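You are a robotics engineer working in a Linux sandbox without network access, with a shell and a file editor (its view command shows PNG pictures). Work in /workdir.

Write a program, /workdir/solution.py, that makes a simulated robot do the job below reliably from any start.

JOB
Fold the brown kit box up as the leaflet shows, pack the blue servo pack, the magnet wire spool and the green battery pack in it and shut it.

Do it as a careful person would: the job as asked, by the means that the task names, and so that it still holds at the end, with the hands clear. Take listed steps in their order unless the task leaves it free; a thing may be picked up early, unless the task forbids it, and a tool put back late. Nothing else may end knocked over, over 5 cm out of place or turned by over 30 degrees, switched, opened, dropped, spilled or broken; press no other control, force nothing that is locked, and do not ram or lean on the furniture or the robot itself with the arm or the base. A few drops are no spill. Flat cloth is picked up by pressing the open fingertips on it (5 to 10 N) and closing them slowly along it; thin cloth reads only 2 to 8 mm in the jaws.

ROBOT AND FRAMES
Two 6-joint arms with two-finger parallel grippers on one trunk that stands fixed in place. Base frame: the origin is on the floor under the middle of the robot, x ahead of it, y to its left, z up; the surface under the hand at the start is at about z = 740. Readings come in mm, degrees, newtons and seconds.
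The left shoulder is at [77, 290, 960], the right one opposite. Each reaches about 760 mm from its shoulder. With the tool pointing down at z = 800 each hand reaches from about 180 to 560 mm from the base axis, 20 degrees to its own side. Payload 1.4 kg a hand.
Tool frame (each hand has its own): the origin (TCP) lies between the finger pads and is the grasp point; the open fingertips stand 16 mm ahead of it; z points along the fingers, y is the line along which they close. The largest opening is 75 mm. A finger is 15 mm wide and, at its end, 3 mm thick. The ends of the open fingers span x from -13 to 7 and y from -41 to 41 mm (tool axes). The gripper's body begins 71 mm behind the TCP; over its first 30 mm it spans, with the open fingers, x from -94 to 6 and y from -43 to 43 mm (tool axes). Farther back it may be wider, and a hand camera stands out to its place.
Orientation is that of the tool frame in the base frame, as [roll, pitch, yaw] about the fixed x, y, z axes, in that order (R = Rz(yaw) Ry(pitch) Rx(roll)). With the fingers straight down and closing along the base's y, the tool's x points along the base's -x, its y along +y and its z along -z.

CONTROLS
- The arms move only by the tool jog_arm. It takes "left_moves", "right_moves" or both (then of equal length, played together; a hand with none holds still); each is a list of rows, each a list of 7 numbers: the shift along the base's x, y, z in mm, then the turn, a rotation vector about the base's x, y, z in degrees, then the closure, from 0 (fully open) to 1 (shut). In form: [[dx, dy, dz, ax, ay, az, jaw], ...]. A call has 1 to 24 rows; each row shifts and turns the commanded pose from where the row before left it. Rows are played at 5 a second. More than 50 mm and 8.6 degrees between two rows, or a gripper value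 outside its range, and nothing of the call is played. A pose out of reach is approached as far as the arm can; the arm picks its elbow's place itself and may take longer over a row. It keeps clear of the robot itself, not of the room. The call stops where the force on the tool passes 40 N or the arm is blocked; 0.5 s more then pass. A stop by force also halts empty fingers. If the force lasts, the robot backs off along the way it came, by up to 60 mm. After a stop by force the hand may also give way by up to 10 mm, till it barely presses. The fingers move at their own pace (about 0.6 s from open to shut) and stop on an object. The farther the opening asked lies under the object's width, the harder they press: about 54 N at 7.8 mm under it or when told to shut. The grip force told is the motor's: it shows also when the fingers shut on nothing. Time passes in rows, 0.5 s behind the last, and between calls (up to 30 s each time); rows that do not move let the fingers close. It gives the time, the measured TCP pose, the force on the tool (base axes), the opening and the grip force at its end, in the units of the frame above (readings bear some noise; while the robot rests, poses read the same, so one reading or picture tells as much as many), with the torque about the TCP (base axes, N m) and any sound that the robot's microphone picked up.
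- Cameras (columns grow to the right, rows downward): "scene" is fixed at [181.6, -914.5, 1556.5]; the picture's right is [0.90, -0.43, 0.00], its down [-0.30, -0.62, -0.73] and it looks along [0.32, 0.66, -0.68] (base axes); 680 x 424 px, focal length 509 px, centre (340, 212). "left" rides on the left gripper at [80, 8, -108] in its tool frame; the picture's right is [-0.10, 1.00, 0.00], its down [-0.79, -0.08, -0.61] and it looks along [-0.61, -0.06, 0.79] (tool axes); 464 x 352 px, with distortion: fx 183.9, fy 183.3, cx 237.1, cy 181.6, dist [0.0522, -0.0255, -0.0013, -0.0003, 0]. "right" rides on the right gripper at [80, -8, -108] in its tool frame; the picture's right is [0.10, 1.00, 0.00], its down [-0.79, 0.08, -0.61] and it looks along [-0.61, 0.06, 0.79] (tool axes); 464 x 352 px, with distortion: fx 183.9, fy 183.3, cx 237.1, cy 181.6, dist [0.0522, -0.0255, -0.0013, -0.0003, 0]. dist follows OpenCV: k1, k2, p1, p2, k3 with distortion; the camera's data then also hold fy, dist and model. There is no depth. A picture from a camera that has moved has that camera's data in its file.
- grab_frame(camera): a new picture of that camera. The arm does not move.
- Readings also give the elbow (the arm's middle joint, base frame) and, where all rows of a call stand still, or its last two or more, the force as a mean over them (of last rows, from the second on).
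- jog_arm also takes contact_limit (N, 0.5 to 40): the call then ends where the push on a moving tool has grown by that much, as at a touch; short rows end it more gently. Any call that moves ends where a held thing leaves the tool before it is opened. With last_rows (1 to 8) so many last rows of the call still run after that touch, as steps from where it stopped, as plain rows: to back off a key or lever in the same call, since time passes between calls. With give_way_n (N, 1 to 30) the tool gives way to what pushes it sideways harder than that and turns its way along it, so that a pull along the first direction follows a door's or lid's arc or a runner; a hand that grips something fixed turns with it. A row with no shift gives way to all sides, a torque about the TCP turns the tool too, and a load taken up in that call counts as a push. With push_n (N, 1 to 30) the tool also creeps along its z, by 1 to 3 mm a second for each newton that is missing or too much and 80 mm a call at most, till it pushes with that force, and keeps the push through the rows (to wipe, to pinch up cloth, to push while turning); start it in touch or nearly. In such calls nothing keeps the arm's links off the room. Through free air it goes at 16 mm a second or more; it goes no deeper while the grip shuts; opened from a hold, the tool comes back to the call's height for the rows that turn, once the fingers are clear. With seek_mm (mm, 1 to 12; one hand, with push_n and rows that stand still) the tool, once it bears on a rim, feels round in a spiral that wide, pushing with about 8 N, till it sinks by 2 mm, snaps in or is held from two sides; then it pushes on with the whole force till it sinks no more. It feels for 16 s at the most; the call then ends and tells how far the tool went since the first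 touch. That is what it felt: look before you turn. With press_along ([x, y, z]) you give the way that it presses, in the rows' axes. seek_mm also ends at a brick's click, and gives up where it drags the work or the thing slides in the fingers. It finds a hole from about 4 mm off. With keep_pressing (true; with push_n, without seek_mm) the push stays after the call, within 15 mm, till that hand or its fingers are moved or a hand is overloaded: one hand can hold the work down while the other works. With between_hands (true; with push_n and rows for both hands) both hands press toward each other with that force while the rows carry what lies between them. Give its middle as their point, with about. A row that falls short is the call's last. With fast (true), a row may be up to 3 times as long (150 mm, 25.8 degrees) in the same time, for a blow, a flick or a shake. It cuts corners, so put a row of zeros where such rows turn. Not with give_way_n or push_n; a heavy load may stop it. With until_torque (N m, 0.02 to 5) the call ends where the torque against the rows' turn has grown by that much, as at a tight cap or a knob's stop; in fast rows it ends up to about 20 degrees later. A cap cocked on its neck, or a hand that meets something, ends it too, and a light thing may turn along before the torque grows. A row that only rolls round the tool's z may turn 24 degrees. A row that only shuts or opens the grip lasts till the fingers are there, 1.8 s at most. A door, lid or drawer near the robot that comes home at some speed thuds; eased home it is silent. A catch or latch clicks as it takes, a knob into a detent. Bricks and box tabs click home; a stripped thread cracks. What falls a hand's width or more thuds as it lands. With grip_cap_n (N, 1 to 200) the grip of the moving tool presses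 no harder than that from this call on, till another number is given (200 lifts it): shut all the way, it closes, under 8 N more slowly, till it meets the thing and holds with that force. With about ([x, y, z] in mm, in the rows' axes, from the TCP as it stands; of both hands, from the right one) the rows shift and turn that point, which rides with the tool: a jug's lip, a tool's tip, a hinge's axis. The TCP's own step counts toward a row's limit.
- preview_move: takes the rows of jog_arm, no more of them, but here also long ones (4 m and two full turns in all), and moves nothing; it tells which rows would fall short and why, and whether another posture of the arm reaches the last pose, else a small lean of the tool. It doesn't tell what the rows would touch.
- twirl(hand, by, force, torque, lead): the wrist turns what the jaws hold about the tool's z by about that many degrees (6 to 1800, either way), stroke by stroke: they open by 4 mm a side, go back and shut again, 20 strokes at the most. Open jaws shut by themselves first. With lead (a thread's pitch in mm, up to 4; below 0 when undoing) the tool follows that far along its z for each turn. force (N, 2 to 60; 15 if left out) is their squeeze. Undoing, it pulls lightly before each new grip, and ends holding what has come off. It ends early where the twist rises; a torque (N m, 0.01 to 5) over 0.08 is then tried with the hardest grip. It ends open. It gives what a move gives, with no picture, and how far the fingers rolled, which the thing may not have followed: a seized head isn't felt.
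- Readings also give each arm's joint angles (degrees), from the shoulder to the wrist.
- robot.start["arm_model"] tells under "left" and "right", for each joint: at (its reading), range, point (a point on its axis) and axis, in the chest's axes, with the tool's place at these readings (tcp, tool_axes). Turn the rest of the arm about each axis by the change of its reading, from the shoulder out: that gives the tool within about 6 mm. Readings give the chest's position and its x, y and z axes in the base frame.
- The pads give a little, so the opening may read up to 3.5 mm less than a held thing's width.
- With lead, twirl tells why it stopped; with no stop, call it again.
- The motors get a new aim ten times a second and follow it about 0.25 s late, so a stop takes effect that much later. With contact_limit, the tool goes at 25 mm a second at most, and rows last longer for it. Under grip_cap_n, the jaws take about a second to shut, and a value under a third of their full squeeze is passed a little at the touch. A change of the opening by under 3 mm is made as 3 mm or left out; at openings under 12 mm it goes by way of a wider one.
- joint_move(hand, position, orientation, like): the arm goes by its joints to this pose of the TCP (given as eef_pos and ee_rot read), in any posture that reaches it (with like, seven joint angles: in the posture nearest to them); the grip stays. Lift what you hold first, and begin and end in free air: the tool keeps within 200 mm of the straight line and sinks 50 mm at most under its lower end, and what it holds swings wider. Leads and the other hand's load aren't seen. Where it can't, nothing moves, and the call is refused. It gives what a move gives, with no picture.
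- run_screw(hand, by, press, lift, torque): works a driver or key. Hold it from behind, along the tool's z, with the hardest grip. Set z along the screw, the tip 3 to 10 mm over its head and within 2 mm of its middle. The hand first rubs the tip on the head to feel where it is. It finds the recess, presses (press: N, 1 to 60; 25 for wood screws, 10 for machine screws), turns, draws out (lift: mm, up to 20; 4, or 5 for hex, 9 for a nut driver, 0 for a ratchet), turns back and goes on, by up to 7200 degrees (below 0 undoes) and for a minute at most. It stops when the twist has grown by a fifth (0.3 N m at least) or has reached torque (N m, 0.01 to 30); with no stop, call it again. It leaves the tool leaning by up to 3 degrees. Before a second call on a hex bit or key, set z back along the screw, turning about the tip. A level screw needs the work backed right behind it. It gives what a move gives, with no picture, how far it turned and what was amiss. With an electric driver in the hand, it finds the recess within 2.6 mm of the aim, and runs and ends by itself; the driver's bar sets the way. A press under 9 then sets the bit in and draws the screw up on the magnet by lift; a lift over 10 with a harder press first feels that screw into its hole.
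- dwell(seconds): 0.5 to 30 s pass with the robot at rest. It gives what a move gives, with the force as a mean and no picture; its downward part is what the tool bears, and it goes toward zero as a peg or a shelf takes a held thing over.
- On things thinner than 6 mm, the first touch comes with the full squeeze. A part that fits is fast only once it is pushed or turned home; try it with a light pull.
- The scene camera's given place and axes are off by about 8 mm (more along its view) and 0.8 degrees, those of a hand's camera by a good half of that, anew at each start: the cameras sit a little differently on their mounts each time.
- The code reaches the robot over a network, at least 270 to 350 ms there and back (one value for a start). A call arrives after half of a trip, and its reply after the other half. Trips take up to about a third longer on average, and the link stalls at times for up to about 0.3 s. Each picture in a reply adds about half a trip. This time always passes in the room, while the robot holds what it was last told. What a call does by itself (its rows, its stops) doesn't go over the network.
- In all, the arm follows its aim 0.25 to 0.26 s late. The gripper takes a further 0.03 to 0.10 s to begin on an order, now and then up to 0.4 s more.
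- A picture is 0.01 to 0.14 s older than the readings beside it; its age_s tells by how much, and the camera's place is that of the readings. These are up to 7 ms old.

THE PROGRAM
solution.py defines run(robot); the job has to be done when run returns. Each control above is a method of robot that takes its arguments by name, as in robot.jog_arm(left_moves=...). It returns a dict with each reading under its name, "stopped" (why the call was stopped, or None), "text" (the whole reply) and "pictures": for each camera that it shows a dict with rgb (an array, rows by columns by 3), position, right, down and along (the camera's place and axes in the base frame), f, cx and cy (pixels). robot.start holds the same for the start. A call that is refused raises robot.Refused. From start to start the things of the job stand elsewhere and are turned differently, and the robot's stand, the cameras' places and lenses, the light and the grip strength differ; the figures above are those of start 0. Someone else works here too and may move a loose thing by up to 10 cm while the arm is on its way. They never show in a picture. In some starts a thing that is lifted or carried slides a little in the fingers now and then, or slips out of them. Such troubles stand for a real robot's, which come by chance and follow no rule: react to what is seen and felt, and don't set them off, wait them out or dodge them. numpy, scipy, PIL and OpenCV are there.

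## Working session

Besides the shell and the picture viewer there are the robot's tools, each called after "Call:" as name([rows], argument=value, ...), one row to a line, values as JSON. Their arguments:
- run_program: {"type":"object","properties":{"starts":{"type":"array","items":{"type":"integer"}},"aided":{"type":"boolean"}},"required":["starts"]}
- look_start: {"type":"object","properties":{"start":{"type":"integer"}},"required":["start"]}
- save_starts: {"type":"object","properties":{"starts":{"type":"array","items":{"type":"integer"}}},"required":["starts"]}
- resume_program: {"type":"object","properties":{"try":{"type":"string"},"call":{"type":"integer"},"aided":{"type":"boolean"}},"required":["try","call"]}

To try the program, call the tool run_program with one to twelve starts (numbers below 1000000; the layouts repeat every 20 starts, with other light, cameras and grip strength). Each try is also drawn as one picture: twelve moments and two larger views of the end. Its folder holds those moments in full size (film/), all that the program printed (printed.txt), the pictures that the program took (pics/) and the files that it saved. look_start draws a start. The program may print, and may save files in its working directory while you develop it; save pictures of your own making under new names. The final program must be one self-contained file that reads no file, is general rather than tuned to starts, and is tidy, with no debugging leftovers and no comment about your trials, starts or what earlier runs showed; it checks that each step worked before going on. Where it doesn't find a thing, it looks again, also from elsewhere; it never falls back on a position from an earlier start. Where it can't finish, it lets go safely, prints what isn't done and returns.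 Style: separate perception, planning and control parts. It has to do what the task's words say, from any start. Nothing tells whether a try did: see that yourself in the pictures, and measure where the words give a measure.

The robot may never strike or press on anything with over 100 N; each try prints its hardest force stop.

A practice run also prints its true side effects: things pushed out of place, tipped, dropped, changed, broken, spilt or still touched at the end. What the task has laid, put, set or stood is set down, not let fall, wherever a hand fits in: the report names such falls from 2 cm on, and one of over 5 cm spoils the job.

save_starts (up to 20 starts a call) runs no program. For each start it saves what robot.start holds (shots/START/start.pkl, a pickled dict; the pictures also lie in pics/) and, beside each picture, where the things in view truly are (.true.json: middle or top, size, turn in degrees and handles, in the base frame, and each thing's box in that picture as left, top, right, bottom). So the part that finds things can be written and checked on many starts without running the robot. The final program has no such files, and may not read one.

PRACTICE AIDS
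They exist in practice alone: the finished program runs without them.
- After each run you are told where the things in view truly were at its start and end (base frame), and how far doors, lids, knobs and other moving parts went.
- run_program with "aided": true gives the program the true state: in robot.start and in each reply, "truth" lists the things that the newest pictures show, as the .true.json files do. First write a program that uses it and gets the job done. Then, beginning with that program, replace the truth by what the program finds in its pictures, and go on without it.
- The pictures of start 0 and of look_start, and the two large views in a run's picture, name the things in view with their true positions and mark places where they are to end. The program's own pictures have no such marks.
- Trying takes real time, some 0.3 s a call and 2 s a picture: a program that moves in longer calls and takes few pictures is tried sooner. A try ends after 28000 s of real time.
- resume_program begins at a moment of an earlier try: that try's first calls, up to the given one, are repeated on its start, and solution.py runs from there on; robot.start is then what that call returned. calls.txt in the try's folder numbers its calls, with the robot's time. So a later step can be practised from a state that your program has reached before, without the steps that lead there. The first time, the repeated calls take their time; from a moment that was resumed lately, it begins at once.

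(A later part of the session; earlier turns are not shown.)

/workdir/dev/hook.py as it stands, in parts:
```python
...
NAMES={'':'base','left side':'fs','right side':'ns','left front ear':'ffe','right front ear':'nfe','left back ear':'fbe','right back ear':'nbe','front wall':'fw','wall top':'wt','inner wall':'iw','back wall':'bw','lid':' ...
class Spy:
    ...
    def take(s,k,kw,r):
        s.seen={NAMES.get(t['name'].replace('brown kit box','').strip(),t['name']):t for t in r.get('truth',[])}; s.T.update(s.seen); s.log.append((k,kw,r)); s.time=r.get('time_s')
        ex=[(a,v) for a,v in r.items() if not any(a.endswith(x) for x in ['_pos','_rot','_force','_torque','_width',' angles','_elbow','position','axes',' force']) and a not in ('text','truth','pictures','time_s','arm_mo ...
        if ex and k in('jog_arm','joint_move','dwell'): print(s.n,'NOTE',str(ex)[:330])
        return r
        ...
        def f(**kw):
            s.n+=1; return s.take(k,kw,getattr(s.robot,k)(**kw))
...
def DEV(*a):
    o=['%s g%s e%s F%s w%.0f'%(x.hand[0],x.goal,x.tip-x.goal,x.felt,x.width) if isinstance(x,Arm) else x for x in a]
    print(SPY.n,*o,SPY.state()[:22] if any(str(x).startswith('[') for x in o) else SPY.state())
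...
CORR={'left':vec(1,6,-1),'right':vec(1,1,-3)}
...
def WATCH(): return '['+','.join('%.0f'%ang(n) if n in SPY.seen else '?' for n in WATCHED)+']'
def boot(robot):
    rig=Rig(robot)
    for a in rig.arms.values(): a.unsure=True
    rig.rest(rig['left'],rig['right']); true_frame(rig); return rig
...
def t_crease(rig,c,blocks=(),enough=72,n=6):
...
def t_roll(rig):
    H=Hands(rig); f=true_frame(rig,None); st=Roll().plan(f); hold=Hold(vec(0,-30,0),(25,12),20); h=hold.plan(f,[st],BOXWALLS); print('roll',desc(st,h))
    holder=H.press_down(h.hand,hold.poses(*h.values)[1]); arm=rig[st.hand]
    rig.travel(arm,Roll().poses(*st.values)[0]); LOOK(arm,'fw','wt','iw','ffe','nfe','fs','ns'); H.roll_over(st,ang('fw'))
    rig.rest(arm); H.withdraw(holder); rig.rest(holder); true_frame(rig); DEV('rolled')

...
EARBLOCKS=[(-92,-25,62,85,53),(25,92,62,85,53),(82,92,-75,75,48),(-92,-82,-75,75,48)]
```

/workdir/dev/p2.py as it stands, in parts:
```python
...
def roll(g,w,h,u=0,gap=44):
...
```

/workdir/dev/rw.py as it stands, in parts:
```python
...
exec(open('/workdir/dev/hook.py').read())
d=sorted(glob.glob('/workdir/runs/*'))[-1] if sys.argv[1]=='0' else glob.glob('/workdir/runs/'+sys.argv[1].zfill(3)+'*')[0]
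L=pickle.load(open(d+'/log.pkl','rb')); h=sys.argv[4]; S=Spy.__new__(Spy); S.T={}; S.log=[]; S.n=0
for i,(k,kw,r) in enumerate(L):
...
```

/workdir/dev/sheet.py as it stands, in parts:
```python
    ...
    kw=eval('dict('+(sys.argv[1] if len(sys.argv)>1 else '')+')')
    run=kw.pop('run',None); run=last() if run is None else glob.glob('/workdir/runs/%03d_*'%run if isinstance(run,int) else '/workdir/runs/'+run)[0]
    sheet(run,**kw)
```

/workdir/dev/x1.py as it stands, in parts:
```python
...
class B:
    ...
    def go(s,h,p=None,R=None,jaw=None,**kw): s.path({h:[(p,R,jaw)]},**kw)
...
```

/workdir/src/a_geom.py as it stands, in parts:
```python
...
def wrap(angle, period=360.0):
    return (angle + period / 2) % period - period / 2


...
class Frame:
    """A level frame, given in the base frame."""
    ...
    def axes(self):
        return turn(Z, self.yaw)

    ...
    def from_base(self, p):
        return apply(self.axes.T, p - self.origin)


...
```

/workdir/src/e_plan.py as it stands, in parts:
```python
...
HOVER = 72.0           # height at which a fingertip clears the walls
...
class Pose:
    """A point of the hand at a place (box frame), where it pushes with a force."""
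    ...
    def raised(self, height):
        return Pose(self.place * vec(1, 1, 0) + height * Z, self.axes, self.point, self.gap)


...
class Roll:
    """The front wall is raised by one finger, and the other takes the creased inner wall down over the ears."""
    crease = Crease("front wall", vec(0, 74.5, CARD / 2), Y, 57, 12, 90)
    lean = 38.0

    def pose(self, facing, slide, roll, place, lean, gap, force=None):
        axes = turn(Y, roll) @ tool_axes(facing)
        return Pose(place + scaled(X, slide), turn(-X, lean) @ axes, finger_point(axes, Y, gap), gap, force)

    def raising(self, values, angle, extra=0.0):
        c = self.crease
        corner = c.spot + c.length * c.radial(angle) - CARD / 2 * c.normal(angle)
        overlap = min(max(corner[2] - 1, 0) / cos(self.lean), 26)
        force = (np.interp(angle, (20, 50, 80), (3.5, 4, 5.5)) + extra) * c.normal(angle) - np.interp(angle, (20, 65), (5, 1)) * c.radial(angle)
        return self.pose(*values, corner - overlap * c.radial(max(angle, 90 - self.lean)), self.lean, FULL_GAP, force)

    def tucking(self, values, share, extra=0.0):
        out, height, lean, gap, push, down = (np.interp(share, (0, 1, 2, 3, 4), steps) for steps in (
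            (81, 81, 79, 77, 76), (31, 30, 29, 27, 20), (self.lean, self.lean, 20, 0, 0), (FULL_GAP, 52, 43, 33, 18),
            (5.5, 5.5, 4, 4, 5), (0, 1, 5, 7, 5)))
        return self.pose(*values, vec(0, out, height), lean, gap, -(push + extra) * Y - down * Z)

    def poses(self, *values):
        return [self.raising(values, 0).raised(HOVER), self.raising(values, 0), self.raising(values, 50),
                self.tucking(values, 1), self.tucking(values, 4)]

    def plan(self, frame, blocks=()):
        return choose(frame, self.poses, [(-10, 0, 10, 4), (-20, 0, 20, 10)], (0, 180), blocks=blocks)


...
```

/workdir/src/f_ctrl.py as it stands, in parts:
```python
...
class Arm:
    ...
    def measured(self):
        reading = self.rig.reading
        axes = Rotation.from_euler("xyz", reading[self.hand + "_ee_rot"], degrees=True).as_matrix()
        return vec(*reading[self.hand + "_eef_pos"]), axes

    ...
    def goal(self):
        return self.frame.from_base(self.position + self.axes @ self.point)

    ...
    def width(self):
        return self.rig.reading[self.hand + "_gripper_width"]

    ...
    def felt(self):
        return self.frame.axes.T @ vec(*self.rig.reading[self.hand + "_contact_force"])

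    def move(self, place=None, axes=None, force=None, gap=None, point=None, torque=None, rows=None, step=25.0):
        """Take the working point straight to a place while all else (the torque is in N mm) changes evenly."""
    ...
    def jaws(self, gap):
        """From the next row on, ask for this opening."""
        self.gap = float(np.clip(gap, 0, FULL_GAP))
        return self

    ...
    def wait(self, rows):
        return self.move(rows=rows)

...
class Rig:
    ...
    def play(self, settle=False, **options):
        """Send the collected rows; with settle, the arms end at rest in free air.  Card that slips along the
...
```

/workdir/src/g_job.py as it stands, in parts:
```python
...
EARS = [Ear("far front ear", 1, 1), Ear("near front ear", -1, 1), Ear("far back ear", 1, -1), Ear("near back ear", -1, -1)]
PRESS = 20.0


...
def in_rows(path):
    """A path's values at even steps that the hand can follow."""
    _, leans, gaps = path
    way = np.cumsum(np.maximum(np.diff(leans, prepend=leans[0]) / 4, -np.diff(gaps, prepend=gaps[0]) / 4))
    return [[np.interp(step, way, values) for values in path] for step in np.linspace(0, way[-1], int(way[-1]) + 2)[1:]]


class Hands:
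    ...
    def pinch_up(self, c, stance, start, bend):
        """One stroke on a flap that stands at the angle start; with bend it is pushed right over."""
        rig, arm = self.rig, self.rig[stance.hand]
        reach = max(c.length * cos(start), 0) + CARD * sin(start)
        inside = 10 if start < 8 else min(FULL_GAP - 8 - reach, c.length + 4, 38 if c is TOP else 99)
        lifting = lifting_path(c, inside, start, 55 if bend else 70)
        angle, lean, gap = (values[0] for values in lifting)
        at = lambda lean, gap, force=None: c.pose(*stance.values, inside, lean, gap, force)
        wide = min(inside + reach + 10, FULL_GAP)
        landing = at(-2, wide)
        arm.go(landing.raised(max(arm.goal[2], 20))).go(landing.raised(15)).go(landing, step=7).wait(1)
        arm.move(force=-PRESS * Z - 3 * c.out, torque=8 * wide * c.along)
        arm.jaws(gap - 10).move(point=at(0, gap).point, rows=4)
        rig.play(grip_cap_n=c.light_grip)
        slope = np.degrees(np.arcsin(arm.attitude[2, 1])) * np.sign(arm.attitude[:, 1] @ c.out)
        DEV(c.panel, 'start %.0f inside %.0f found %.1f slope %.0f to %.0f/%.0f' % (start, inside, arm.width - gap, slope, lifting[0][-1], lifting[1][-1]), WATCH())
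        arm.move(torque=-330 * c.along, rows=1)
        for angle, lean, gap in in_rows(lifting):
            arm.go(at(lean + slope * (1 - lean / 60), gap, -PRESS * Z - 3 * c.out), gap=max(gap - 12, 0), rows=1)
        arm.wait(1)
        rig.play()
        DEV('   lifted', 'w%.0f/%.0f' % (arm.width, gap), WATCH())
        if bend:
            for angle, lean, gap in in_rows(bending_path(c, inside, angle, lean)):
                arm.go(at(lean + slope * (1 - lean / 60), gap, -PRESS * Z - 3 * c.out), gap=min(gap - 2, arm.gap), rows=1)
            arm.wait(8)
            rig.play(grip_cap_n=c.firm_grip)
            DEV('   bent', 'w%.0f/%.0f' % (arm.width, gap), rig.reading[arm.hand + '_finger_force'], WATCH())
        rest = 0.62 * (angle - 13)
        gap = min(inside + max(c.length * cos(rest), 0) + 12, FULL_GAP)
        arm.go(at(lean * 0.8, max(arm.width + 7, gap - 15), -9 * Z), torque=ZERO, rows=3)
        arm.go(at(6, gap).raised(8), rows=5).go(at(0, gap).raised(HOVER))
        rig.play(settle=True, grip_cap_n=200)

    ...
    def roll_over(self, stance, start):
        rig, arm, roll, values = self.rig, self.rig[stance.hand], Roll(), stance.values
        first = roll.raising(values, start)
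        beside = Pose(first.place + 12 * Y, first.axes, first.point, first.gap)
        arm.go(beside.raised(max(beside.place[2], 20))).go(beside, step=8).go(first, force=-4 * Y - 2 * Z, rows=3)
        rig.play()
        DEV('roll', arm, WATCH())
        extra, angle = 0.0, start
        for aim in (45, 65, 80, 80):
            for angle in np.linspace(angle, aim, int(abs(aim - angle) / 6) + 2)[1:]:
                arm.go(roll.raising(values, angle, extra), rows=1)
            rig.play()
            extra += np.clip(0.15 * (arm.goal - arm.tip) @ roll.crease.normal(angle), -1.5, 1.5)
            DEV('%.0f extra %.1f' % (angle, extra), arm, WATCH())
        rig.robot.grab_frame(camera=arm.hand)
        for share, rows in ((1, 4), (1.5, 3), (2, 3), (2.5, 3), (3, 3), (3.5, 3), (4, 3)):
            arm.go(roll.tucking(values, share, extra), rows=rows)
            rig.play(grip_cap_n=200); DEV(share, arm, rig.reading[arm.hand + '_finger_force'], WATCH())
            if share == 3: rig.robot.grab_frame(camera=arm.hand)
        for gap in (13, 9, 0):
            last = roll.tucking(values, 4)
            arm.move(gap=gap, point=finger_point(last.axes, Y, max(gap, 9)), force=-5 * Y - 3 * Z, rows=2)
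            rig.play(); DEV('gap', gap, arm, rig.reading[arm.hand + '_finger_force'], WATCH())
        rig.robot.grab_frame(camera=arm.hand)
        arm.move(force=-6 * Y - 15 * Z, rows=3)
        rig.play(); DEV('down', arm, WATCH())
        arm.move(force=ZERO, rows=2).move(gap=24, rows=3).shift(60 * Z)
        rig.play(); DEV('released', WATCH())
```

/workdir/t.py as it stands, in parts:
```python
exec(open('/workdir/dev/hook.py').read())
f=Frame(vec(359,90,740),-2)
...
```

```bash
cd /workdir; cat > dev/tips.py <<'E'
"""tips.py run a b hand : both fingertips in the true box frame"""
import sys,pickle,glob
exec(open('/workdir/dev/hook.py').read())
n=int(sys.argv[1]); d=sorted(glob.glob('/workdir/runs/*'))[-1] if n==0 else glob.glob('/workdir/runs/%03d_*'%n)[-1]
L=pickle.load(open(d+'/log.pkl','rb')); h=sys.argv[4]; T={}
for i,(k,kw,r) in enumerate(L):
    T.update({NAMES.get(t['name'].replace('brown kit box','').strip(),t['name']):t for t in r.get('truth',[])})
    if int(sys.argv[2])<=i<=int(sys.argv[3]) and h+'_eef_pos' in r:
        b=T['base']; f=Frame(vec(*b['centre'][:2],740)-CORR[h],wrap(b['yaw']+180))
        A=Rotation.from_euler('xyz',r[h+'_ee_rot'],degrees=True).as_matrix(); w=r[h+'_gripper_width']; p=vec(*r[h+'_eef_pos'])
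        a,c=[f.from_base(p+A@(FINGERTIP+s*w/2*Y)) for s in (-1,1)]
        print(i,'t%.1f'%r['time_s'],a,c,'w%.1f'%w,'lean %.1f pitch %.1f'%(np.degrees(np.arcsin(A[2,1])),np.degrees(np.arcsin(A[2,0]))),'F',f.axes.T@vec(*r[h+'_contact_force']),r[h+'_finger_force'],' '.join('%s=%.0f'%(x,T[x]['now']) for x in sys.argv[5:]))
E
python dev/tips.py 45 6 26 left fs ns; python dev/tips.py 45 64 76 left wt iw; python dev/tips.py 44 6 33 left wt iw
```

```text
6 t473.2 [63.8  7.1 71.2] [138.8   7.   70.8] w75.0 lean -0.3 pitch 10.6 F [-7.   5.4 -0.3] 0.0 fs=80 ns=77
8 t477.6 [27.6  5.   0.7] [91.6  5.6 -0.9] w64.0 lean -1.5 pitch 9.7 F [ 6.1 -3.2 19.2] 1.6 fs=80 ns=77
9 t479.6 [29.8  5.2  1.6] [82.6  5.9  0.5] w52.8 lean -1.2 pitch 9.8 F [ 0.2  1.2 18.7] 8.7 fs=90 ns=77
10 t484.8 [31.4  4.9  3.3] [52.7  6.  24. ] w29.8 lean 44.0 pitch 5.5 F [ 2.3  0.2 17.1] 0.1 fs=136 ns=77
11 t488.2 [28.7  7.5 72.4] [98.8  7.2 72.7] w70.1 lean 0.2 pitch 10.2 F [-5.3  3.9  0.8] 0.2 fs=82 ns=77
13 t494.0 [-83.5 234.4 165.9] [-85.  309.4 166.2] w75.0 lean 0.2 pitch -0.4 F [2.7 0.1 0.9] 0.1 fs=82 ns=77
15 t499.1 [-144.3   20.    70.6] [-69.3  20.4  70. ] w75.0 lean -0.5 pitch -16.9 F [0.8 0.7 2.2] 0.0 fs=82 ns=77
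17 t503.5 [-89.2  20.3   0.2] [-34.3  20.    2.3] w54.9 lean 2.2 pitch -15.6 F [-6.9  1.4 22.2] 0.0 fs=82 ns=83
18 t504.9 [-89.5  21.   -0.6] [-37.1  20.9   1.3] w52.4 lean 2.0 pitch -16.0 F [-1.5 -0.1 24.6] 3.2 fs=82 ns=89
19 t508.7 [-62.7  21.   26.2] [-41.9  21.7   5.4] w29.5 lean -44.9 pitch -11.1 F [ 0.2 -0.5  1.5] 1.1 fs=82 ns=135
20 t510.9 [-59.9  21.5  20.3] [-38.9  21.9   0.1] w29.2 lean -43.8 pitch -11.6 F [-2.4 -0.5 17.3] 0.1 fs=82 ns=137
21 t514.4 [-97.4  18.5  65. ] [-27.2  18.1  65.8] w70.2 lean 0.7 pitch -16.8 F [ 3.1 -1.6 -1.2] 0.1 fs=82 ns=80
23 t518.5 [-88.5  21.5  -0.5] [-31.7  21.3   1.9] w56.9 lean 2.4 pitch -15.2 F [-7.9  2.2 27.5] 0.1 fs=82 ns=83
24 t520.5 [-89.4  22.   -1.2] [-36.2  21.8   1. ] w53.3 lean 2.4 pitch -15.6 F [-2.   0.3 25.7] 8.3 fs=82 ns=90
25 t524.4 [-62.9  22.7  26.3] [-41.9  23.4   5.6] w29.5 lean -44.6 pitch -11.1 F [-0.3 -0.7  2.1] 1.1 fs=82 ns=135
26 t526.7 [-59.5  23.1  20. ] [-38.4  23.6  -0.1] w29.2 lean -43.6 pitch -11.6 F [ 4.2 -2.6 19. ] 0.2 fs=82 ns=138
64 t634.0 [ 11.  107.1  67.5] [ 10.7 181.7  67.5] w74.6 lean 0.0 pitch -25.9 F [ 1.5 -0.1  1.2] 0.1 wt=1 iw=1
66 t638.7 [  4.6 116.4   0.6] [  4.4 178.2  -1.6] w61.9 lean -2.0 pitch -24.2 F [-2.2  8.  25.3] 5.4 wt=1 iw=1
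67 t642.4 [ -2.1 116.1   2. ] [  0.5 148.9  34.8] w46.4 lean 44.9 pitch -14.9 F [-5.4  1.  21.1] 0.1 wt=3 iw=-2
68 t646.0 [  6.3 117.3  66.6] [  6.5 186.2  67.7] w68.9 lean 0.9 pitch -25.5 F [-0.2  0.1 -2.2] 0.1 wt=3 iw=-2
70 t650.6 [  5.7 111.5  -0. ] [  6.  178.3  -2.4] w66.8 lean -2.0 pitch -24.6 F [-4.1  5.8 26. ] 8.6 wt=3 iw=-2
71 t654.3 [ -0.9 114.    1.9] [  1.7 148.5  35.8] w48.4 lean 44.5 pitch -15.2 F [-3.9  0.9 20.5] 0.1 wt=4 iw=-1
72 t657.8 [  7.1 112.9  70.7] [  7.1 182.4  70.7] w69.5 lean -0.0 pitch -26.1 F [-0.5 -0.8 -2.1] 0.0 wt=4 iw=-1
74 t662.4 [  6.6 111.5   0.6] [  6.7 179.   -1.7] w67.6 lean -2.0 pitch -25.3 F [-4.2  8.2 25.7] 9.7 wt=4 iw=-1
75 t666.2 [ -1.5 116.9   1.4] [  1.3 149.4  34. ] w46.1 lean 44.9 pitch -14.5 F [-2.9  2.7 19.8] 0.0 wt=4 iw=-1
76 t669.6 [  6.7 114.3  71.9] [  6.8 182.8  72.1] w68.5 lean 0.2 pitch -26.3 F [-0.1  0.1 -2.2] 0.2 wt=4 iw=-1
6 t470.5 [ -9.8 108.2  68.6] [ -9.6 183.2  68.7] w75.0 lean 0.1 pitch -11.5 F [-0.   0.6  1.6] 0.0 wt=-0 iw=-0
8 t475.7 [ -9.2 113.2   0.2] [ -9.3 179.   -1.7] w65.8 lean -1.7 pitch -10.8 F [-1.5  5.8 19.6] 13.7 wt=1 iw=-0
9 t477.9 [ -9.2 118.    1.1] [ -9.3 176.   15.7] w59.8 lean 14.1 pitch -10.7 F [-0.7  3.6 18.2] 7.6 wt=11 iw=10
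10 t480.2 [ -9.3 116.    1.1] [ -8.7 164.9  28.9] w56.2 lean 29.6 pitch -9.7 F [-1.5  2.2 16.8] 0.1 wt=4 iw=-1
11 t482.3 [ -9.5 115.2   1.2] [ -8.7 152.8  38. ] w52.6 lean 44.3 pitch -7.8 F [-1.4  2.9 16. ] 0.0 wt=4 iw=-1
12 t483.3 [ -9.5 115.    1.4] [ -8.6 153.5  39.3] w54.0 lean 44.6 pitch -7.6 F [-1.1  1.3 15.7] 0.0 wt=4 iw=-1
13 t486.8 [ -4.6 111.9  71.5] [ -4.6 180.3  71.5] w68.4 lean 0.0 pitch -12.0 F [ 1.3 -0.8 -2.3] 0.1 wt=4 iw=-1
15 t491.4 [ -8.7 112.7   0.2] [ -8.4 179.8  -2. ] w67.1 lean -1.9 pitch -11.2 F [-0.4  3.6 18.7] 6.5 wt=4 iw=-1
16 t494.0 [ -8.6 114.5   1.1] [ -8.5 176.4  16.6] w63.8 lean 14.0 pitch -10.9 F [-1.   1.9 17.7] 6.8 wt=16 iw=8
17 t496.4 [ -8.8 115.    1.5] [ -8.5 167.   30.2] w59.4 lean 28.8 pitch -9.9 F [-1.5  2.2 17.4] 4.2 wt=27 iw=14
18 t498.2 [ -9.3 116.9   1.2] [ -8.6 156.3  39.7] w55.1 lean 44.4 pitch -7.7 F [-0.8  2.  15.9] 0.0 wt=41 iw=14
19 t499.4 [ -9.3 117.1   1.2] [ -8.8 155.6  39.1] w54.1 lean 44.6 pitch -7.9 F [-1.6  2.8 15.5] 0.0 wt=15 iw=-1
20 t502.9 [ -7.1 112.1  72.7] [ -7.2 179.6  72.6] w67.5 lean -0.1 pitch -12.0 F [-0.3  0.6 -1.1] 0.1 wt=15 iw=-1
22 t507.5 [ -8.4 108.5   0.5] [ -8.1 179.1  -1.7] w70.7 lean -1.8 pitch -11.2 F [-1.2  4.4 19.1] 5.6 wt=14 iw=-1
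23 t509.8 [ -8.2 112.2   1.4] [ -8.  174.1  16.8] w63.8 lean 13.9 pitch -11.0 F [-1.8  1.8 19.5] 6.9 wt=29 iw=7
24 t511.6 [ -8.4 112.2   1.4] [ -8.2 163.7  29.7] w58.8 lean 28.8 pitch -9.9 F [-0.7  2.4 17.3] 0.0 wt=42 iw=12
25 t514.0 [ -8.2 123.7   1.4] [ -7.7 160.8  39.1] w52.9 lean 45.4 pitch -8.0 F [-1.4  3.7 15. ] 0.0 wt=22 iw=-1
26 t515.0 [ -8.3 123.7   1.4] [ -7.8 160.8  39.1] w52.9 lean 45.5 pitch -8.0 F [-0.6  3.7 14.9] 0.0 wt=22 iw=-1
27 t518.5 [ -4.3 118.3  72.7] [ -4.2 187.8  72.9] w69.5 lean 0.2 pitch -12.0 F [-1.1 -1.  -1.7] 0.0 wt=22 iw=-1
29 t523.0 [ -8.9 105.8   0.7] [ -8.8 177.9  -1.6] w72.2 lean -1.9 pitch -11.4 F [-2.3  4.5 20.5] 4.0 wt=22 iw=-1
30 t525.6 [ -8.5 110.1   1.2] [ -8.7 170.5  16.9] w62.4 lean 14.5 pitch -11.2 F [-0.8  1.5 18.8] 6.1 wt=37 iw=6
31 t527.5 [ -8.9 110.    1.3] [ -8.5 159.7  29.4] w57.1 lean 29.4 pitch -10.0 F [-1.3  1.4 17.9] 0.1 wt=52 iw=11
32 t529.3 [ -9.2 116.3   1.4] [ -8.5 151.5  37.7] w50.6 lean 46.0 pitch -7.7 F [-0.2  3.1 15.8] 2.1 wt=64 iw=12
33 t530.4 [ -9.3 116.4   1.3] [ -8.8 152.8  39.6] w52.8 lean 46.4 pitch -7.7 F [-0.5  4.2 14.4] 0.1 wt=61 iw=10
```

```bash
cd /workdir; sed -n 277,284p runs/045_start15/calls.txt; python - <<'E'
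p='src/g_job.py'; s=open(p).read()
a=s.index("        landing = at(-2, wide)"); b=s.index("        slope = np.degrees")
s=s[:a]+'''        flat = start < 8
        landing = at(-2 * flat, wide)
        arm.go(landing.raised(max(arm.goal[2], 20))).go(landing.raised(15)).go(landing, step=7).wait(1)
        arm.move(force=-PRESS * Z - 3 * c.out, torque=5 * flat * wide * c.along)
        arm.jaws(gap - 6).move(point=at(0, gap).point, rows=4)
        rig.play(grip_cap_n=16)
'''+s[b:]
s=s.replace('''        for angle, lean, gap in in_rows(lifting):
            arm.go(at(lean + slope * (1 - lean / 60), gap, -PRESS * Z - 3 * c.out), gap=max(gap - 12, 0), rows=1)
        arm.wait(1)
        rig.play()
''','''        for k, (angle, lean, gap) in enumerate(in_rows(lifting)):
            arm.go(at(lean + slope * (1 - lean / 60), gap, -PRESS * Z - 3 * c.out), gap=max(gap - 12, 0), rows=1)
            if SLOW and k % 3 == 2: rig.play(grip_cap_n=c.light_grip); DEV('      %.0f/%.0f w%.0f/%.0f' % (angle, lean, arm.width, gap), WATCH())
        arm.wait(1)
        rig.play(grip_cap_n=c.light_grip)
''')
s=s.replace("PRESS = 20.0","PRESS = 20.0\nSLOW = False")
open(p,'w').write(s)
E
cat > solution.py <<'E'
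exec(open('/workdir/dev/hook.py').read())
import dataclasses
@wrapped
def run(robot):
    global TOP,SLOW
    rig=boot(robot); SLOW=True
    TOP=dataclasses.replace(TOP,light_grip=8)
    t_crease(rig,TOP,EARBLOCKS,72,5)
E
python dev/dry.py; grep room /tmp/dry/out.txt; tail -3 /tmp/dry/out.txt
```

```text
277 622.9 s jog_arm
278 626.3 s jog_arm
279 628.2 s jog_arm
280 630.6 s jog_arm
281 631.0 s grab_frame
282 634.0 s jog_arm
283 634.4 s grab_frame
284 638.7 s jog_arm
33 lines

wall top l [180.   -7.9 -25.4] room12
45    lifted w47/59 [-0,0] B(370,62,741)1/0 
46 creased [-0,0] B(370,62,741)1/0 
end 0.0
```

Call:
resume_program(try="045_start15", call=281, aided=true)

```text
start 15: the program ran to its end; ended at 720 s after 45 calls; force stops 0; side effects: none; picture: runs/046_start15/film.png
truly, at the start (base frame, mm): brown kit box middle [370.0, 62.0, 741.0], turned -179.0 degrees; blue servo pack middle [599.0, 108.0, 752.0], turned 80.0 degrees; brown kit box inside top [370.0, 60.0, 743.0], turned -179.0 degrees; magnet wire spool middle [598.0, -19.0, 751.0], turned 16.0 degrees; green battery pack middle [564.0, -115.0, 751.0], turned -117.0 degrees; brown kit box right lid wing middle [276.0, -137.0, 741.0], turned to 0.0 degrees (shut 90.0, open 0.0); brown kit box right front ear middle [259.0, 160.0, 741.0], turned to -0.0 degrees (shut 90.0, open 0.0); brown kit box front wall middle [368.0, 161.0, 741.0], turned to -0.0 degrees (shut 90.0, open 0.0); brown kit box lid middle [374.0, -132.0, 741.0], turned to 0.0 degrees (shut 90.0, open 0.0); brown kit box wall top middle [367.0, 189.0, 741.0], turned to -0.0 degrees (shut 90.0, open 0.0); brown kit box right side middle [261.0, 59.0, 741.0], turned to -0.0 degrees (shut 90.0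, open 0.0); brown kit box right back ear middle [264.0, -39.0, 741.0], turned to 0.0 degrees (shut 90.0, open 0.0); brown kit box inner wall middle [367.0, 216.0, 741.0], turned to 0.0 degrees (shut 90.0, open 0.0); brown kit box back wall middle [372.0, -38.0, 741.0], turned to -0.0 degrees (shut 90.0, open 0.0); brown kit box lid flap middle [376.0, -221.0, 741.0], turned to 0.0 degrees (shut 90.0, open 0.0); brown kit box left lid wing middle [472.0, -133.0, 741.0], turned to 0.0 degrees (shut 90.0, open 0.0)
truly, at the end (base frame, mm): brown kit box middle [373.0, 68.0, 742.0], turned 178.0 degrees; blue servo pack middle [599.0, 108.0, 752.0], turned 80.0 degrees; brown kit box inside top [372.0, 66.0, 743.0], turned 178.0 degrees; magnet wire spool middle [598.0, -19.0, 751.0], turned 16.0 degrees; green battery pack middle [530.0, -125.0, 751.0], turned -122.0 degrees; red t-shirt middle [345.0, 402.0, 775.0], its own corners (two of the hem, then the upper outer ends) [[300.0, 396.0, 743.0], [340.0, 389.0, 741.0], [391.0, 329.0, 741.0], [325.0, 503.0, 741.0]], the middle of its top edge [399.0, 416.0, 747.0], 20% lying open; folded blue t-shirt middle [398.0, -350.0, 771.0], turned -89.0 degrees; folded blue t-shirt middle [400.0, -338.0, 750.0], turned -91.0 degrees; brown kit box inner wall middle [378.0, 199.0, 772.0], turned to 16.6 degrees (shut 90.0, open 0.0); brown kit box lid flap middle [362.0, -194.0, 762.0], turned to 90.5 degrees (shut 90.0, open 0.0); brown kit box wall top middle [378.0, 193.0, 745.0], turned to 61.2 degrees (shut 90.0, open 0.0); brown kit box right front ear middle [317.0, 146.0, 770.0], turned to 81.4 degrees (shut 90.0, open 0.0); brown kit box front wall middle [377.0, 167.0, 742.0], turned to 0.8 degrees (shut 90.0,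 open 0.0); brown kit box right lid wing middle [279.0, -125.0, 759.0], turned to 71.0 degrees (shut 90.0, open 0.0); blue tray middle [329.0, -570.0, 757.0], turned -90.0 degrees; brown kit box left front ear middle [435.0, 143.0, 770.0], turned to 77.7 degrees (shut 90.0, open 0.0)
truly, parts that move: brown kit box right lid wing turns from 90 (shut) to 0 (open) degrees: 0 at the start, 0 to 71.2 on the way, 71 at the end; brown kit box right front ear turns from 90 (shut) to 0 (open) degrees: -0 at the start, -7.1 to 148 on the way, 81.4 at the end; brown kit box front wall turns from 90 (shut) to 0 (open) degrees: -0 at the start, -2.4 to 0.8 on the way, 0.8 at the end; brown kit box lid turns from 90 (shut) to 0 (open) degrees: 0 at the start, -0.1 to 0.5 on the way, -0 at the end; brown kit box wall top turns from 90 (shut) to 0 (open) degrees: -0 at the start, -0.2 to 128.6 on the way, 61.2 at the end; brown kit box right side turns from 90 (shut) to 0 (open) degrees: -0 at the start, -0 to 138 on the way, 81.1 at the end; brown kit box right back ear turns from 90 (shut) to 0 (open) degrees: 0 at the start, -7 to 147 on the way, 77.8 at the end; brown kit box inner wall turns from 90 (shut) to 0 (open) degrees: 0 at the start, 0 to 36.5 on the way, 16.6 at the end
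```

```bash
cd /workdir; ./o | cut -c1-100; python dev/tips.py 0 6 60 left wt iw | cut -c1-150
```

```text
wall top l [180.   -9.3 -26.5] room13
8 wall top start 1 inside 10 found 5.0 slope -2 to 53/44 [1,1] B(368,80,741)-2/0 ffe=
9       15/11 w66/62 [9,9] B(368,80,741)-2/0 iw=9
10       28/22 w64/61 [19,15] B(368,80,742)-2/0 iw=1
11       41/33 w61/60 [31,17] B(368,80,742)-2/0 iw=1
12       53/44 w57/59 [41,18] B(368,80,742)-2/0 iw=1
13    lifted w46/59 [15,4] B(368,79,741)-2/0 wt=1
16 wall top start 18 inside 16 found 3.0 slope 0 to 77/45 [15,5] B(368,79,742)-2/0 iw=5
17       33/11 w65/65 [27,10] B(368,78,742)-2/0 iw=1
18       48/22 w58/62 [37,16] B(368,78,742)-2/0 iw=1
19       63/34 w48/59 [42,17] B(368,74,742)-2/0 iw=1
20       77/45 w45/56 [45,25] B(368,74,742)-2/0 iw=2
21    lifted w45/56 [45,25] B(368,74,742)-2/0 iw=2
24 wall top start 28 inside 20 found 0.9 slope 0 to 92/45 [21,10] B(368,73,742)-2/0 iw=1
25       44/11 w59/63 [33,17] B(368,73,742)-2/0 iw=1
26       60/22 w51/59 [42,23] B(368,73,742)-2/0 iw=2
27       76/34 w44/55 [47,26] B(368,71,742)-2/0 iw=2
28       92/45 w41/49 [48,36] B(368,70,742)-2/0 iw=3
29    lifted w41/49 [48,36] B(368,70,742)-2/0 iw=3
32 wall top start 38 inside 24 found -5.8 slope -1 to 115/45 [31,22] B(369,69,742)-2/0 wt=3
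33       56/11 w50/61 [47,30] B(369,69,742)-2/0 iw=3
34       75/23 w42/54 [63,35] B(369,69,742)-2/0 iw=3
35       94/34 w32/46 [81,36] B(369,69,742)-2/0 iw=3
36       115/45 w22/35 [104,31] B(369,69,742)-2/0 iw=3
37    lifted w22/35 [104,31] B(369,69,742)-2/0 iw=3
40 wall top start 70 inside 38 found -4.7 slope -0 to 70/0 [60,19] B(370,70,742)-2/0 wt=6
41    lifted w46/56 [64,20] B(370,70,742)-2/0 wt=6
42    bent w18/20 0.0 [129,29] B(370,70,742)-2/0 iw=2
43 creased [61,17] B(373,68,742)-2/0 iw=1
end None
6 t639.6 [  7.2 108.6  72. ] [  7.1 183.2  71.8] w74.6 lean -0.2 pitch -26.1 F [-0.4 -0.1  1.6] 0.1 wt=1 iw=1
8 t643.9 [  2.6 112.4   0.3] [  3.3 179.7  -1.9] w67.3 lean -1.8 pitch -24.8 F [-3.9  6.9 25.1] 13.9 wt=1 iw=1
9 t645.5 [  2.7 112.4   0.9] [  3.3 177.3  12.3] w65.9 lean 9.9 pitch -24.2 F [-3.2  3.8 26.2] 6.2 wt=9 iw=9
10 t647.6 [  3.6 110.7   2.4] [  4.4 170.4  26.2] w64.2 lean 21.8 pitch -23.3 F [-2.3  2.  23.8] 4.3 wt=19 iw=15
11 t649.6 [  3.8 110.1   2.3] [  5.5 161.2  36.3] w61.4 lean 33.6 pitch -20.5 F [-3.7  1.5 21.8] 4.6 wt=31 iw=17
12 t651.1 [  3.9 112.6   2.3] [  5.9 152.5  42.3] w56.6 lean 45.0 pitch -16.7 F [-0.9  1.5 18.6] 2.2 wt=41 iw=18
13 t652.2 [  3.7 118.8   2.5] [  5.1 151.3  35.7] w46.5 lean 45.6 pitch -16.7 F [ 0.5  2.7 16.1] 0.0 wt=15 iw=4
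14 t655.7 [  8.8 113.6  73.2] [  9.  182.8  73.2] w69.2 lean 0.0 pitch -26.6 F [-0.2 -0.7 -2.7] 0.1 wt=15 iw=4
16 t659.9 [  2.  108.1  -0.7] [  2.2 177.3  -0.5] w69.2 lean 0.2 pitch -24.4 F [-4.3  5.8 26.9] 13.0 wt=15 iw=5
17 t661.6 [  4.1 109.5   1.8] [  4.2 172.8  15.3] w64.7 lean 12.0 pitch -24.5 F [-3.7  2.6 25. ] 4.8 wt=27 iw=10
18 t663.2 [  4.1 112.1   2.7] [  4.6 165.3  26.1] w58.1 lean 23.7 pitch -23.0 F [-2.8  2.3 23.5] 6.5 wt=37 iw=16
19 t665.1 [  3.8 124.    3.3] [  4.5 162.2  31.7] w47.6 lean 36.7 pitch -20.1 F [ 0.5  2.9 17.9] 4.9 wt=42 iw=17
20 t667.0 [  3.7 123.8   3.9] [  4.2 154.4  37.2] w45.2 lean 47.4 pitch -16.7 F [ 0.7  3.9 16.3] 9.6 wt=45 iw=25
21 t668.1 [  3.7 123.8   3.9] [  4.2 154.4  37.2] w45.2 lean 47.4 pitch -16.7 F [ 0.6  4.7 17.2] 9.3 wt=45 iw=25
22 t671.5 [ 10.2 112.2  74. ] [ 10.2 181.1  73.8] w68.9 lean -0.2 pitch -26.7 F [ 0.  -0.9 -2.2] 0.1 wt=21 iw=8
24 t675.7 [  1.5 106.6   0.1] [  1.4 173.2   0.7] w66.6 lean 0.5 pitch -24.6 F [-4.5  5.6 26.2] 12.2 wt=21 iw=10
25 t677.9 [  2.9 109.1   2.3] [  3.5 166.3  15.8] w58.8 lean 13.3 pitch -24.6 F [-3.5  3.5 25.3] 7.6 wt=33 iw=17
26 t679.8 [  3.6 113.1   2.7] [  4.3 159.3  24.7] w51.2 lean 25.5 pitch -22.6 F [-2.9  3.  20.7] 5.5 wt=42 iw=23
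27 t681.8 [  3.5 121.2   2.7] [  4.1 156.1  29.7] w44.2 lean 37.8 pitch -19.8 F [-0.1  5.4 17.5] 4.5 wt=47 iw=26
28 t683.7 [  3.2 122.8   3.4] [  3.8 150.1  34.4] w41.3 lean 48.7 pitch -16.3 F [-0.7  6.1 17.5] 7.8 wt=48 iw=36
29 t684.8 [  3.2 122.8   3.4] [  3.8 150.1  34.4] w41.3 lean 48.7 pitch -16.2 F [-0.1  5.5 16.7] 7.4 wt=48 iw=36
30 t688.2 [  7.9 107.7  73.1] [  7.8 173.5  73.1] w65.8 lean 0.0 pitch -26.6 F [-1.  -0.9 -2.1] 0.1 wt=24 iw=16
32 t692.4 [  0.7 101.6  -0. ] [  1.4 161.1  -0.9] w59.5 lean -0.8 pitch -24.2 F [-3.5  5.4 25.7] 0.1 wt=31 iw=22
33 t694.1 [ 1.9 99.8  1.9] [  3.6 149.3  10.7] w50.3 lean 10.0 pitch -24.1 F [-3.8  2.1 26. ] 0.2 wt=47 iw=30
34 t695.5 [ 2.2 98.8  2.5] [  4.  137.4  17.5] w41.5 lean 21.3 pitch -22.5 F [-3.3  0.9 22.3] 0.1 wt=63 iw=35
35 t697.0 [ 2.4 98.5  2.2] [  3.9 125.5  20. ] w32.4 lean 33.4 pitch -19.9 F [-2.6  1.2 20.7] 0.0 wt=81 iw=36
36 t698.5 [ 2.3 98.   1.5] [  3.2 113.8  16.8] w22.0 lean 44.2 pitch -16.8 F [-2.5  0.8 20.4] 0.0 wt=104 iw=31
37 t699.6 [ 2.3 98.1  1.5] [  3.  113.9  16.9] w22.0 lean 44.3 pitch -17.1 F [-2.8  0.8 18.8] 0.1 wt=104 iw=31
38 t703.0 [ 9.7 99.5 71.2] [  9.8 158.9  71.3] w59.4 lean 0.1 pitch -26.2 F [ 1.3  0.2 -2.5] 0.1 wt=54 iw=18
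40 t707.3 [ 1.9 87.7  0.4] [  2.6 139.1   0.4] w51.4 lean -0.1 pitch -24.9 F [-3.   5.8 26.7] 0.1 wt=60 iw=19
41 t708.8 [ 1.2 88.3 -0. ] [  2.  134.1  -0.4] w45.8 lean -0.5 pitch -24.8 F [-3.6  2.8 26.1] 0.1 wt=64 iw=20
42 t713.6 [ 3.3 85.1  1.7] [ 3.9 98.  13.8] w17.6 lean 43.1 pitch -17.7 F [-3.3  0.4 20.3] 0.0 wt=129 iw=29
43 t717.0 [ 6.3 88.5 72. ] [  6.3 140.   72. ] w51.5 lean -0.1 pitch -26.7 F [-1.5 -1.  -1.9] 0.0 wt=61 iw=17
44 t719.6 [-94.4 243.8 167.8] [-97.3 318.2 167.7] w74.5 lean -0.1 pitch 0.3 F [-0.5 -0.6 -2.5] 0.2 wt=61 iw=17
```

```bash
cd /workdir; cat > solution.py <<'E'
exec(open('/workdir/dev/hook.py').read())
@wrapped
def run(robot):
    rig=boot(robot)
    t_roll(rig)
E
python dev/dry.py; grep room /tmp/dry/out.txt; tail -1 /tmp/dry/out.txt
```

```text
20 lines

roll l [ 0.   0.1 -0.3] room24 | r [  0.  -10.  -10.5 -61.8  -7.7 -19.9] room19
end 0.0
```

Call:
resume_program(try="046_start15", call=326, aided=true)

```text
start 15: the program ran to its end; ended at 778 s after 33 calls; force stops 0; side effects: none; picture: runs/047_start15/film.png
truly, at the start (base frame, mm): brown kit box middle [370.0, 62.0, 741.0], turned -179.0 degrees; blue servo pack middle [599.0, 108.0, 752.0], turned 80.0 degrees; brown kit box inside top [370.0, 60.0, 743.0], turned -179.0 degrees; magnet wire spool middle [598.0, -19.0, 751.0], turned 16.0 degrees; green battery pack middle [564.0, -115.0, 751.0], turned -117.0 degrees; brown kit box right lid wing middle [276.0, -137.0, 741.0], turned to 0.0 degrees (shut 90.0, open 0.0); brown kit box right front ear middle [259.0, 160.0, 741.0], turned to -0.0 degrees (shut 90.0, open 0.0); brown kit box front wall middle [368.0, 161.0, 741.0], turned to -0.0 degrees (shut 90.0, open 0.0); brown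 kit box lid middle [374.0, -132.0, 741.0], turned to 0.0 degrees (shut 90.0, open 0.0); brown kit box wall top middle [367.0, 189.0, 741.0], turned to -0.0 degrees (shut 90.0, open 0.0); brown kit box right side middle [261.0, 59.0, 741.0], turned to -0.0 degrees (shut 90.0, open 0.0); brown kit box right back ear middle [264.0, -39.0, 741.0], turned to 0.0 degrees (shut 90.0, open 0.0); brown kit box inner wall middle [367.0, 216.0, 741.0], turned to 0.0 degrees (shut 90.0, open 0.0); brown kit box back wall middle [372.0, -38.0, 741.0], turned to -0.0 degrees (shut 90.0, open 0.0); brown kit box lid flap middle [376.0, -221.0, 741.0], turned to 0.0 degrees (shut 90.0, open 0.0); brown kit box left lid wing middle [472.0, -133.0, 741.0], turned to 0.0 degrees (shut 90.0, open 0.0)
truly, at the end (base frame, mm): brown kit box middle [374.0, 68.0, 742.0], turned 177.0 degrees; blue servo pack middle [599.0, 108.0, 752.0], turned 80.0 degrees; brown kit box inside top [374.0, 66.0, 743.0], turned 177.0 degrees; magnet wire spool middle [598.0, -19.0, 751.0], turned 16.0 degrees; green battery pack middle [530.0, -125.0, 751.0], turned -122.0 degrees; red t-shirt middle [345.0, 402.0, 775.0], its own corners (two of the hem, then the upper outer ends) [[300.0, 396.0, 743.0], [340.0, 389.0, 741.0], [391.0, 329.0, 741.0], [325.0, 503.0, 741.0]], the middle of its top edge [399.0, 416.0, 747.0], 20% lying open; folded blue t-shirt middle [398.0, -350.0, 771.0], turned -89.0 degrees; folded blue t-shirt middle [400.0, -338.0, 750.0], turned -91.0 degrees; brown kit box inner wall middle [381.0, 209.0, 766.0], turned to 12.5 degrees (shut 90.0, open 0.0); brown kit box lid flap middle [361.0, -194.0, 762.0], turned to 90.5 degrees (shut 90.0, open 0.0); brown kit box wall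 top middle [380.0, 194.0, 744.0], turned to 43.9 degrees (shut 90.0, open 0.0); brown kit box right front ear middle [318.0, 146.0, 770.0], turned to 81.4 degrees (shut 90.0, open 0.0); brown kit box front wall middle [378.0, 167.0, 742.0], turned to -0.0 degrees (shut 90.0, open 0.0); brown kit box right lid wing middle [279.0, -124.0, 759.0], turned to 71.0 degrees (shut 90.0, open 0.0); blue tray middle [329.0, -570.0, 757.0], turned -90.0 degrees; brown kit box lid middle [364.0, -125.0, 742.0], turned to -0.2 degrees (shut 90.0, open 0.0)
truly, parts that move: brown kit box right lid wing turns from 90 (shut) to 0 (open) degrees: 0 at the start, 0 to 71 on the way, 71 at the end; brown kit box right front ear turns from 90 (shut) to 0 (open) degrees: -0 at the start, -0 to 90.5 on the way, 81.4 at the end; brown kit box front wall turns from 90 (shut) to 0 (open) degrees: -0 at the start, -1.3 to 0.8 on the way, -0 at the end; brown kit box lid turns from 90 (shut) to 0 (open) degrees: 0 at the start, -0.2 to 0 on the way, -0.2 at the end; brown kit box wall top turns from 90 (shut) to 0 (open) degrees: -0 at the start, -0 to 128.6 on the way, 43.9 at the end; brown kit box right side turns from 90 (shut) to 0 (open) degrees: -0 at the start, -0 to 81.9 on the way, 81.1 at the end; brown kit box right back ear turns from 90 (shut) to 0 (open) degrees: 0 at the start, 0 to 77.8 on the way, 77.8 at the end; brown kit box inner wall turns from 90 (shut) to 0 (open) degrees: 0 at the start, 0 to 36.5 on the way, 12.5 at the end
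```

```bash
cd /workdir; ./o | cut -c1-170
```

```text
roll l [ 0.   0.1 -0.3] room24 | r [  0.  -10.8  10.2 -63.1 -11.5 -11.3] room16
10 roll l g[  0.1 131.5   0.8] e[-2.7 -9.5  6.3] F[0.1 0.5 1.7] w74 [-0,29,12,78,81,81,81] B(373,68,741)-2/0 wt=2
11 45 extra -1.5 l g[ 0.1 99.8 20.2] e[  0.8 -18.3   9.2] F[ 0.3  0.7 -2. ] w74 [-0,44,12,78,81,81,81] B(373,68,741)-2/0 nbe=
12 65 extra -3.0 l g[ 0.1 88.8 28.9] e[  0.3 -11.3   5.2] F[ 0.7  1.8 -2.2] w74 [-0,44,12,78,81,81,81] B(373,68,741)-2/0 nbe=
13 80 extra -4.3 l g[ 0.1 81.2 31.6] e[ 2.6 -8.3  3.8] F[ 0.7  0.9 -2.3] w74 [-0,44,12,78,81,81,81] B(373,68,741)-2/0 nbe=
14 80 extra -5.2 l g[ 0.1 81.2 31.6] e[ 3.9 -5.7  2.1] F[ 1.4 -0.2 -1.9] w74 [-0,44,12,78,81,81,81] B(373,68,741)-2/0 nbe=
16 1 l g[ 0.1 81.  30. ] e[-2.9 -0.8 -0.7] F[-1.  -0.4  1.4] w52 0.0 [-0,44,12,78,81,81,81] B(373,68,741)-2/0 nbe=
17 1.5 l g[ 0.1 80.  29.5] e[-1.9  3.7 -4.8] F[ 0.9  0.3 -2.4] w49 0.1 [-0,44,12,78,81,81,81] B(373,68,741)-2/0 ffe=
18 2 l g[ 0.1 79.  29. ] e[-2.   9.3 -6.3] F[-4.4  1.4  1.4] w43 0.0 [-0,44,12,78,81,81,81] B(373,68,741)-2/0 ffe=
19 2.5 l g[ 0.1 78.  28. ] e[ -5.6  12.4 -10.8] F[-4.8  2.4  0.7] w37 0.1 [-0,44,12,78,81,81,81] B(373,68,741)-2/0 nfe=
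20 3 l g[ 0.1 77.  27. ] e[ -5.3   7.6 -11.6] F[-4.2  2.3  1.1] w33 0.0 [-0,44,12,81,81,81,81] B(373,68,741)-2/0 nfe=
22 3.5 l g[ 0.1 76.5 23.5] e[ -6.7   9.4 -12.4] F[ 0.6 -0.6  1.7] w25 0.0 [-0,44,12,82,81,81,81] B(373,68,741)-2/0 nfe=
23 4 l g[ 0.1 76.  20. ] e[ -6.4   6.4 -10.7] F[ 1.5 -0.5  0.9] w18 0.3 [-0,44,12,84,81,81,81] B(373,68,741)-2/0 nfe=
24 gap 13 l g[ 0.1 76.  20. ] e[ -3.1 -10.1 -11. ] F[ 1.  -0.1 -0.2] w15 0.0 [-0,44,12,96,81,81,81] B(373,68,741)-2/0 ffe=
25 gap 9 l g[ 0.1 76.  20. ] e[ -1.5 -13.4  -9.8] F[ 2.6 -0.9 -1.9] w10 0.4 [-0,44,12,101,81,80,81] B(373,68,741)-2/0 ffe=
26 gap 0 l g[ 0.1 76.  20. ] e[ -0.3 -11.3  -7.4] F[1.6 0.8 0. ] w0 52.6 [-0,44,12,99,81,78,81] B(373,68,741)-3/0 ffe=
28 down l g[ 0.1 76.  20. ] e[ -0.8 -11.6  -9.4] F[-0.1  1.2  7.8] w0 [-0,44,12,99,81,79,81] B(373,68,741)-3/0 ffe=
29 released [-0,44,12,78,81,79,81] B(374,68,741)-3/0 nbe=
33 rolled B(374,68,742)-3/0 iw=12 flap=90 wt=44 nfe=81 nwing=71
end None
```

```bash
cd /workdir; python - <<'E'
p='src/e_plan.py'; s=open(p).read()
s=s.replace('Y, 57, 12, 90)','Y, 52, 12, 90)').replace("/ cos(self.lean), 26)","/ cos(self.lean), 21)")
s=s.replace("    def tucking(self","""    def beside(self, values, angle):
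        pose = self.raising(values, angle)
        return Pose(pose.place + np.interp(angle, (0, 30), (32, 14)) * Y, pose.axes, pose.point, pose.gap)

    def tucking(self""")
s=s.replace("return [self.raising(values, 0).raised(HOVER), self.raising(values, 0),","return [self.beside(values, 0).raised(HOVER), self.beside(values, 0), self.raising(values, 0),")
open(p,'w').write(s)
p='src/g_job.py'; s=open(p).read()
a=s.index("        beside = Pose(first.place"); b=s.index("        rig.play()\n        DEV('roll'")
s=s[:a]+'''        beside = roll.beside(values, start)
        arm.go(beside.raised(max(beside.place[2], 25))).go(beside, place=first.place + 10 * Y, step=8) if 0 else None
        arm.go(beside.raised(max(beside.place[2], 25))).move(first.place + 10 * Y, step=8).go(first, force=-4 * Y - 2 * Z, rows=3)
'''.replace("        arm.go(beside.raised(max(beside.place[2], 25))).go(beside, place=first.place + 10 * Y, step=8) if 0 else None\n","")+s[b:]
open(p,'w').write(s)
E
python dev/dry.py; grep room /tmp/dry/out.txt; tail -1 /tmp/dry/out.txt
```

```text
20 lines

roll l [ 0.   0.1 -0.3] room24 | r [  0.  -10.  -10.5 -61.8  -7.7 -19.9] room19
end 0.0
```

Call:
resume_program(try="046_start15", call=326, aided=true)

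```text
start 15: the program ran to its end; ended at 777 s after 33 calls; force stops 0; side effects: none; picture: runs/048_start15/film.png
truly, at the start (base frame, mm): brown kit box middle [370.0, 62.0, 741.0], turned -179.0 degrees; blue servo pack middle [599.0, 108.0, 752.0], turned 80.0 degrees; brown kit box inside top [370.0, 60.0, 743.0], turned -179.0 degrees; magnet wire spool middle [598.0, -19.0, 751.0], turned 16.0 degrees; green battery pack middle [564.0, -115.0, 751.0], turned -117.0 degrees; brown kit box right lid wing middle [276.0, -137.0, 741.0], turned to 0.0 degrees (shut 90.0, open 0.0); brown kit box right front ear middle [259.0, 160.0, 741.0], turned to -0.0 degrees (shut 90.0, open 0.0); brown kit box front wall middle [368.0, 161.0, 741.0], turned to -0.0 degrees (shut 90.0, open 0.0); brown kit box lid middle [374.0, -132.0, 741.0], turned to 0.0 degrees (shut 90.0, open 0.0); brown kit box wall top middle [367.0, 189.0, 741.0], turned to -0.0 degrees (shut 90.0, open 0.0); brown kit box right side middle [261.0, 59.0, 741.0], turned to -0.0 degrees (shut 90.0, open 0.0); brown kit box right back ear middle [264.0, -39.0, 741.0], turned to 0.0 degrees (shut 90.0, open 0.0); brown kit box inner wall middle [367.0, 216.0, 741.0], turned to 0.0 degrees (shut 90.0, open 0.0); brown kit box back wall middle [372.0, -38.0, 741.0], turned to -0.0 degrees (shut 90.0, open 0.0); brown kit box lid flap middle [376.0, -221.0, 741.0], turned to 0.0 degrees (shut 90.0, open 0.0); brown kit box left lid wing middle [472.0, -133.0, 741.0], turned to 0.0 degrees (shut 90.0, open 0.0)
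truly, at the end (base frame, mm): brown kit box middle [373.0, 67.0, 741.0], turned 177.0 degrees; blue servo pack middle [599.0, 108.0, 752.0], turned 80.0 degrees; brown kit box inside top [373.0, 66.0, 743.0], turned 177.0 degrees; magnet wire spool middle [598.0, -19.0, 751.0], turned 16.0 degrees; green battery pack middle [530.0, -125.0, 751.0], turned -122.0 degrees; red t-shirt middle [345.0, 402.0, 775.0], its own corners (two of the hem, then the upper outer ends) [[300.0, 396.0, 743.0], [340.0, 389.0, 741.0], [391.0, 329.0, 741.0], [325.0, 503.0, 741.0]], the middle of its top edge [399.0, 416.0, 747.0], 20% lying open; folded blue t-shirt middle [398.0, -350.0, 771.0], turned -89.0 degrees; folded blue t-shirt middle [400.0, -338.0, 750.0], turned -91.0 degrees; brown kit box lid flap middle [362.0, -195.0, 762.0], turned to 90.5 degrees (shut 90.0, open 0.0); brown kit box wall top middle [378.0, 170.0, 784.0], turned to 65.1 degrees (shut 90.0, open 0.0); brown kit box inner wall middle [377.0, 145.0, 793.0], turned to 47.5 degrees (shut 90.0, open 0.0); brown kit box right front ear middle [320.0, 144.0, 768.0], turned to 84.2 degrees (shut 90.0, open 0.0); brown kit box front wall middle [377.0, 157.0, 761.0], turned to 52.8 degrees (shut 90.0, open 0.0); brown kit box right lid wing middle [279.0, -125.0, 759.0], turned to 71.0 degrees (shut 90.0, open 0.0); blue tray middle [329.0, -570.0, 757.0], turned -90.0 degrees; brown kit box lid middle [365.0, -126.0, 742.0], turned to -0.2 degrees (shut 90.0, open 0.0)
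truly, parts that move: brown kit box right lid wing turns from 90 (shut) to 0 (open) degrees: 0 at the start, 0 to 71 on the way, 71 at the end; brown kit box right front ear turns from 90 (shut) to 0 (open) degrees: -0 at the start, -0 to 108.5 on the way, 84.2 at the end; brown kit box front wall turns from 90 (shut) to 0 (open) degrees: -0 at the start, -0 to 92.7 on the way, 52.8 at the end; brown kit box lid turns from 90 (shut) to 0 (open) degrees: 0 at the start, -0.2 to 0 on the way, -0.2 at the end; brown kit box wall top turns from 90 (shut) to 0 (open) degrees: -0 at the start, -0 to 91.9 on the way, 65.1 at the end; brown kit box right side turns from 90 (shut) to 0 (open) degrees: -0 at the start, -0 to 89.5 on the way, 85.7 at the end; brown kit box right back ear turns from 90 (shut) to 0 (open) degrees: 0 at the start, 0 to 77.8 on the way, 77.8 at the end; brown kit box inner wall turns from 90 (shut) to 0 (open) degrees: 0 at the start, 0 to 91.1 on the way, 47.5 at the end
```

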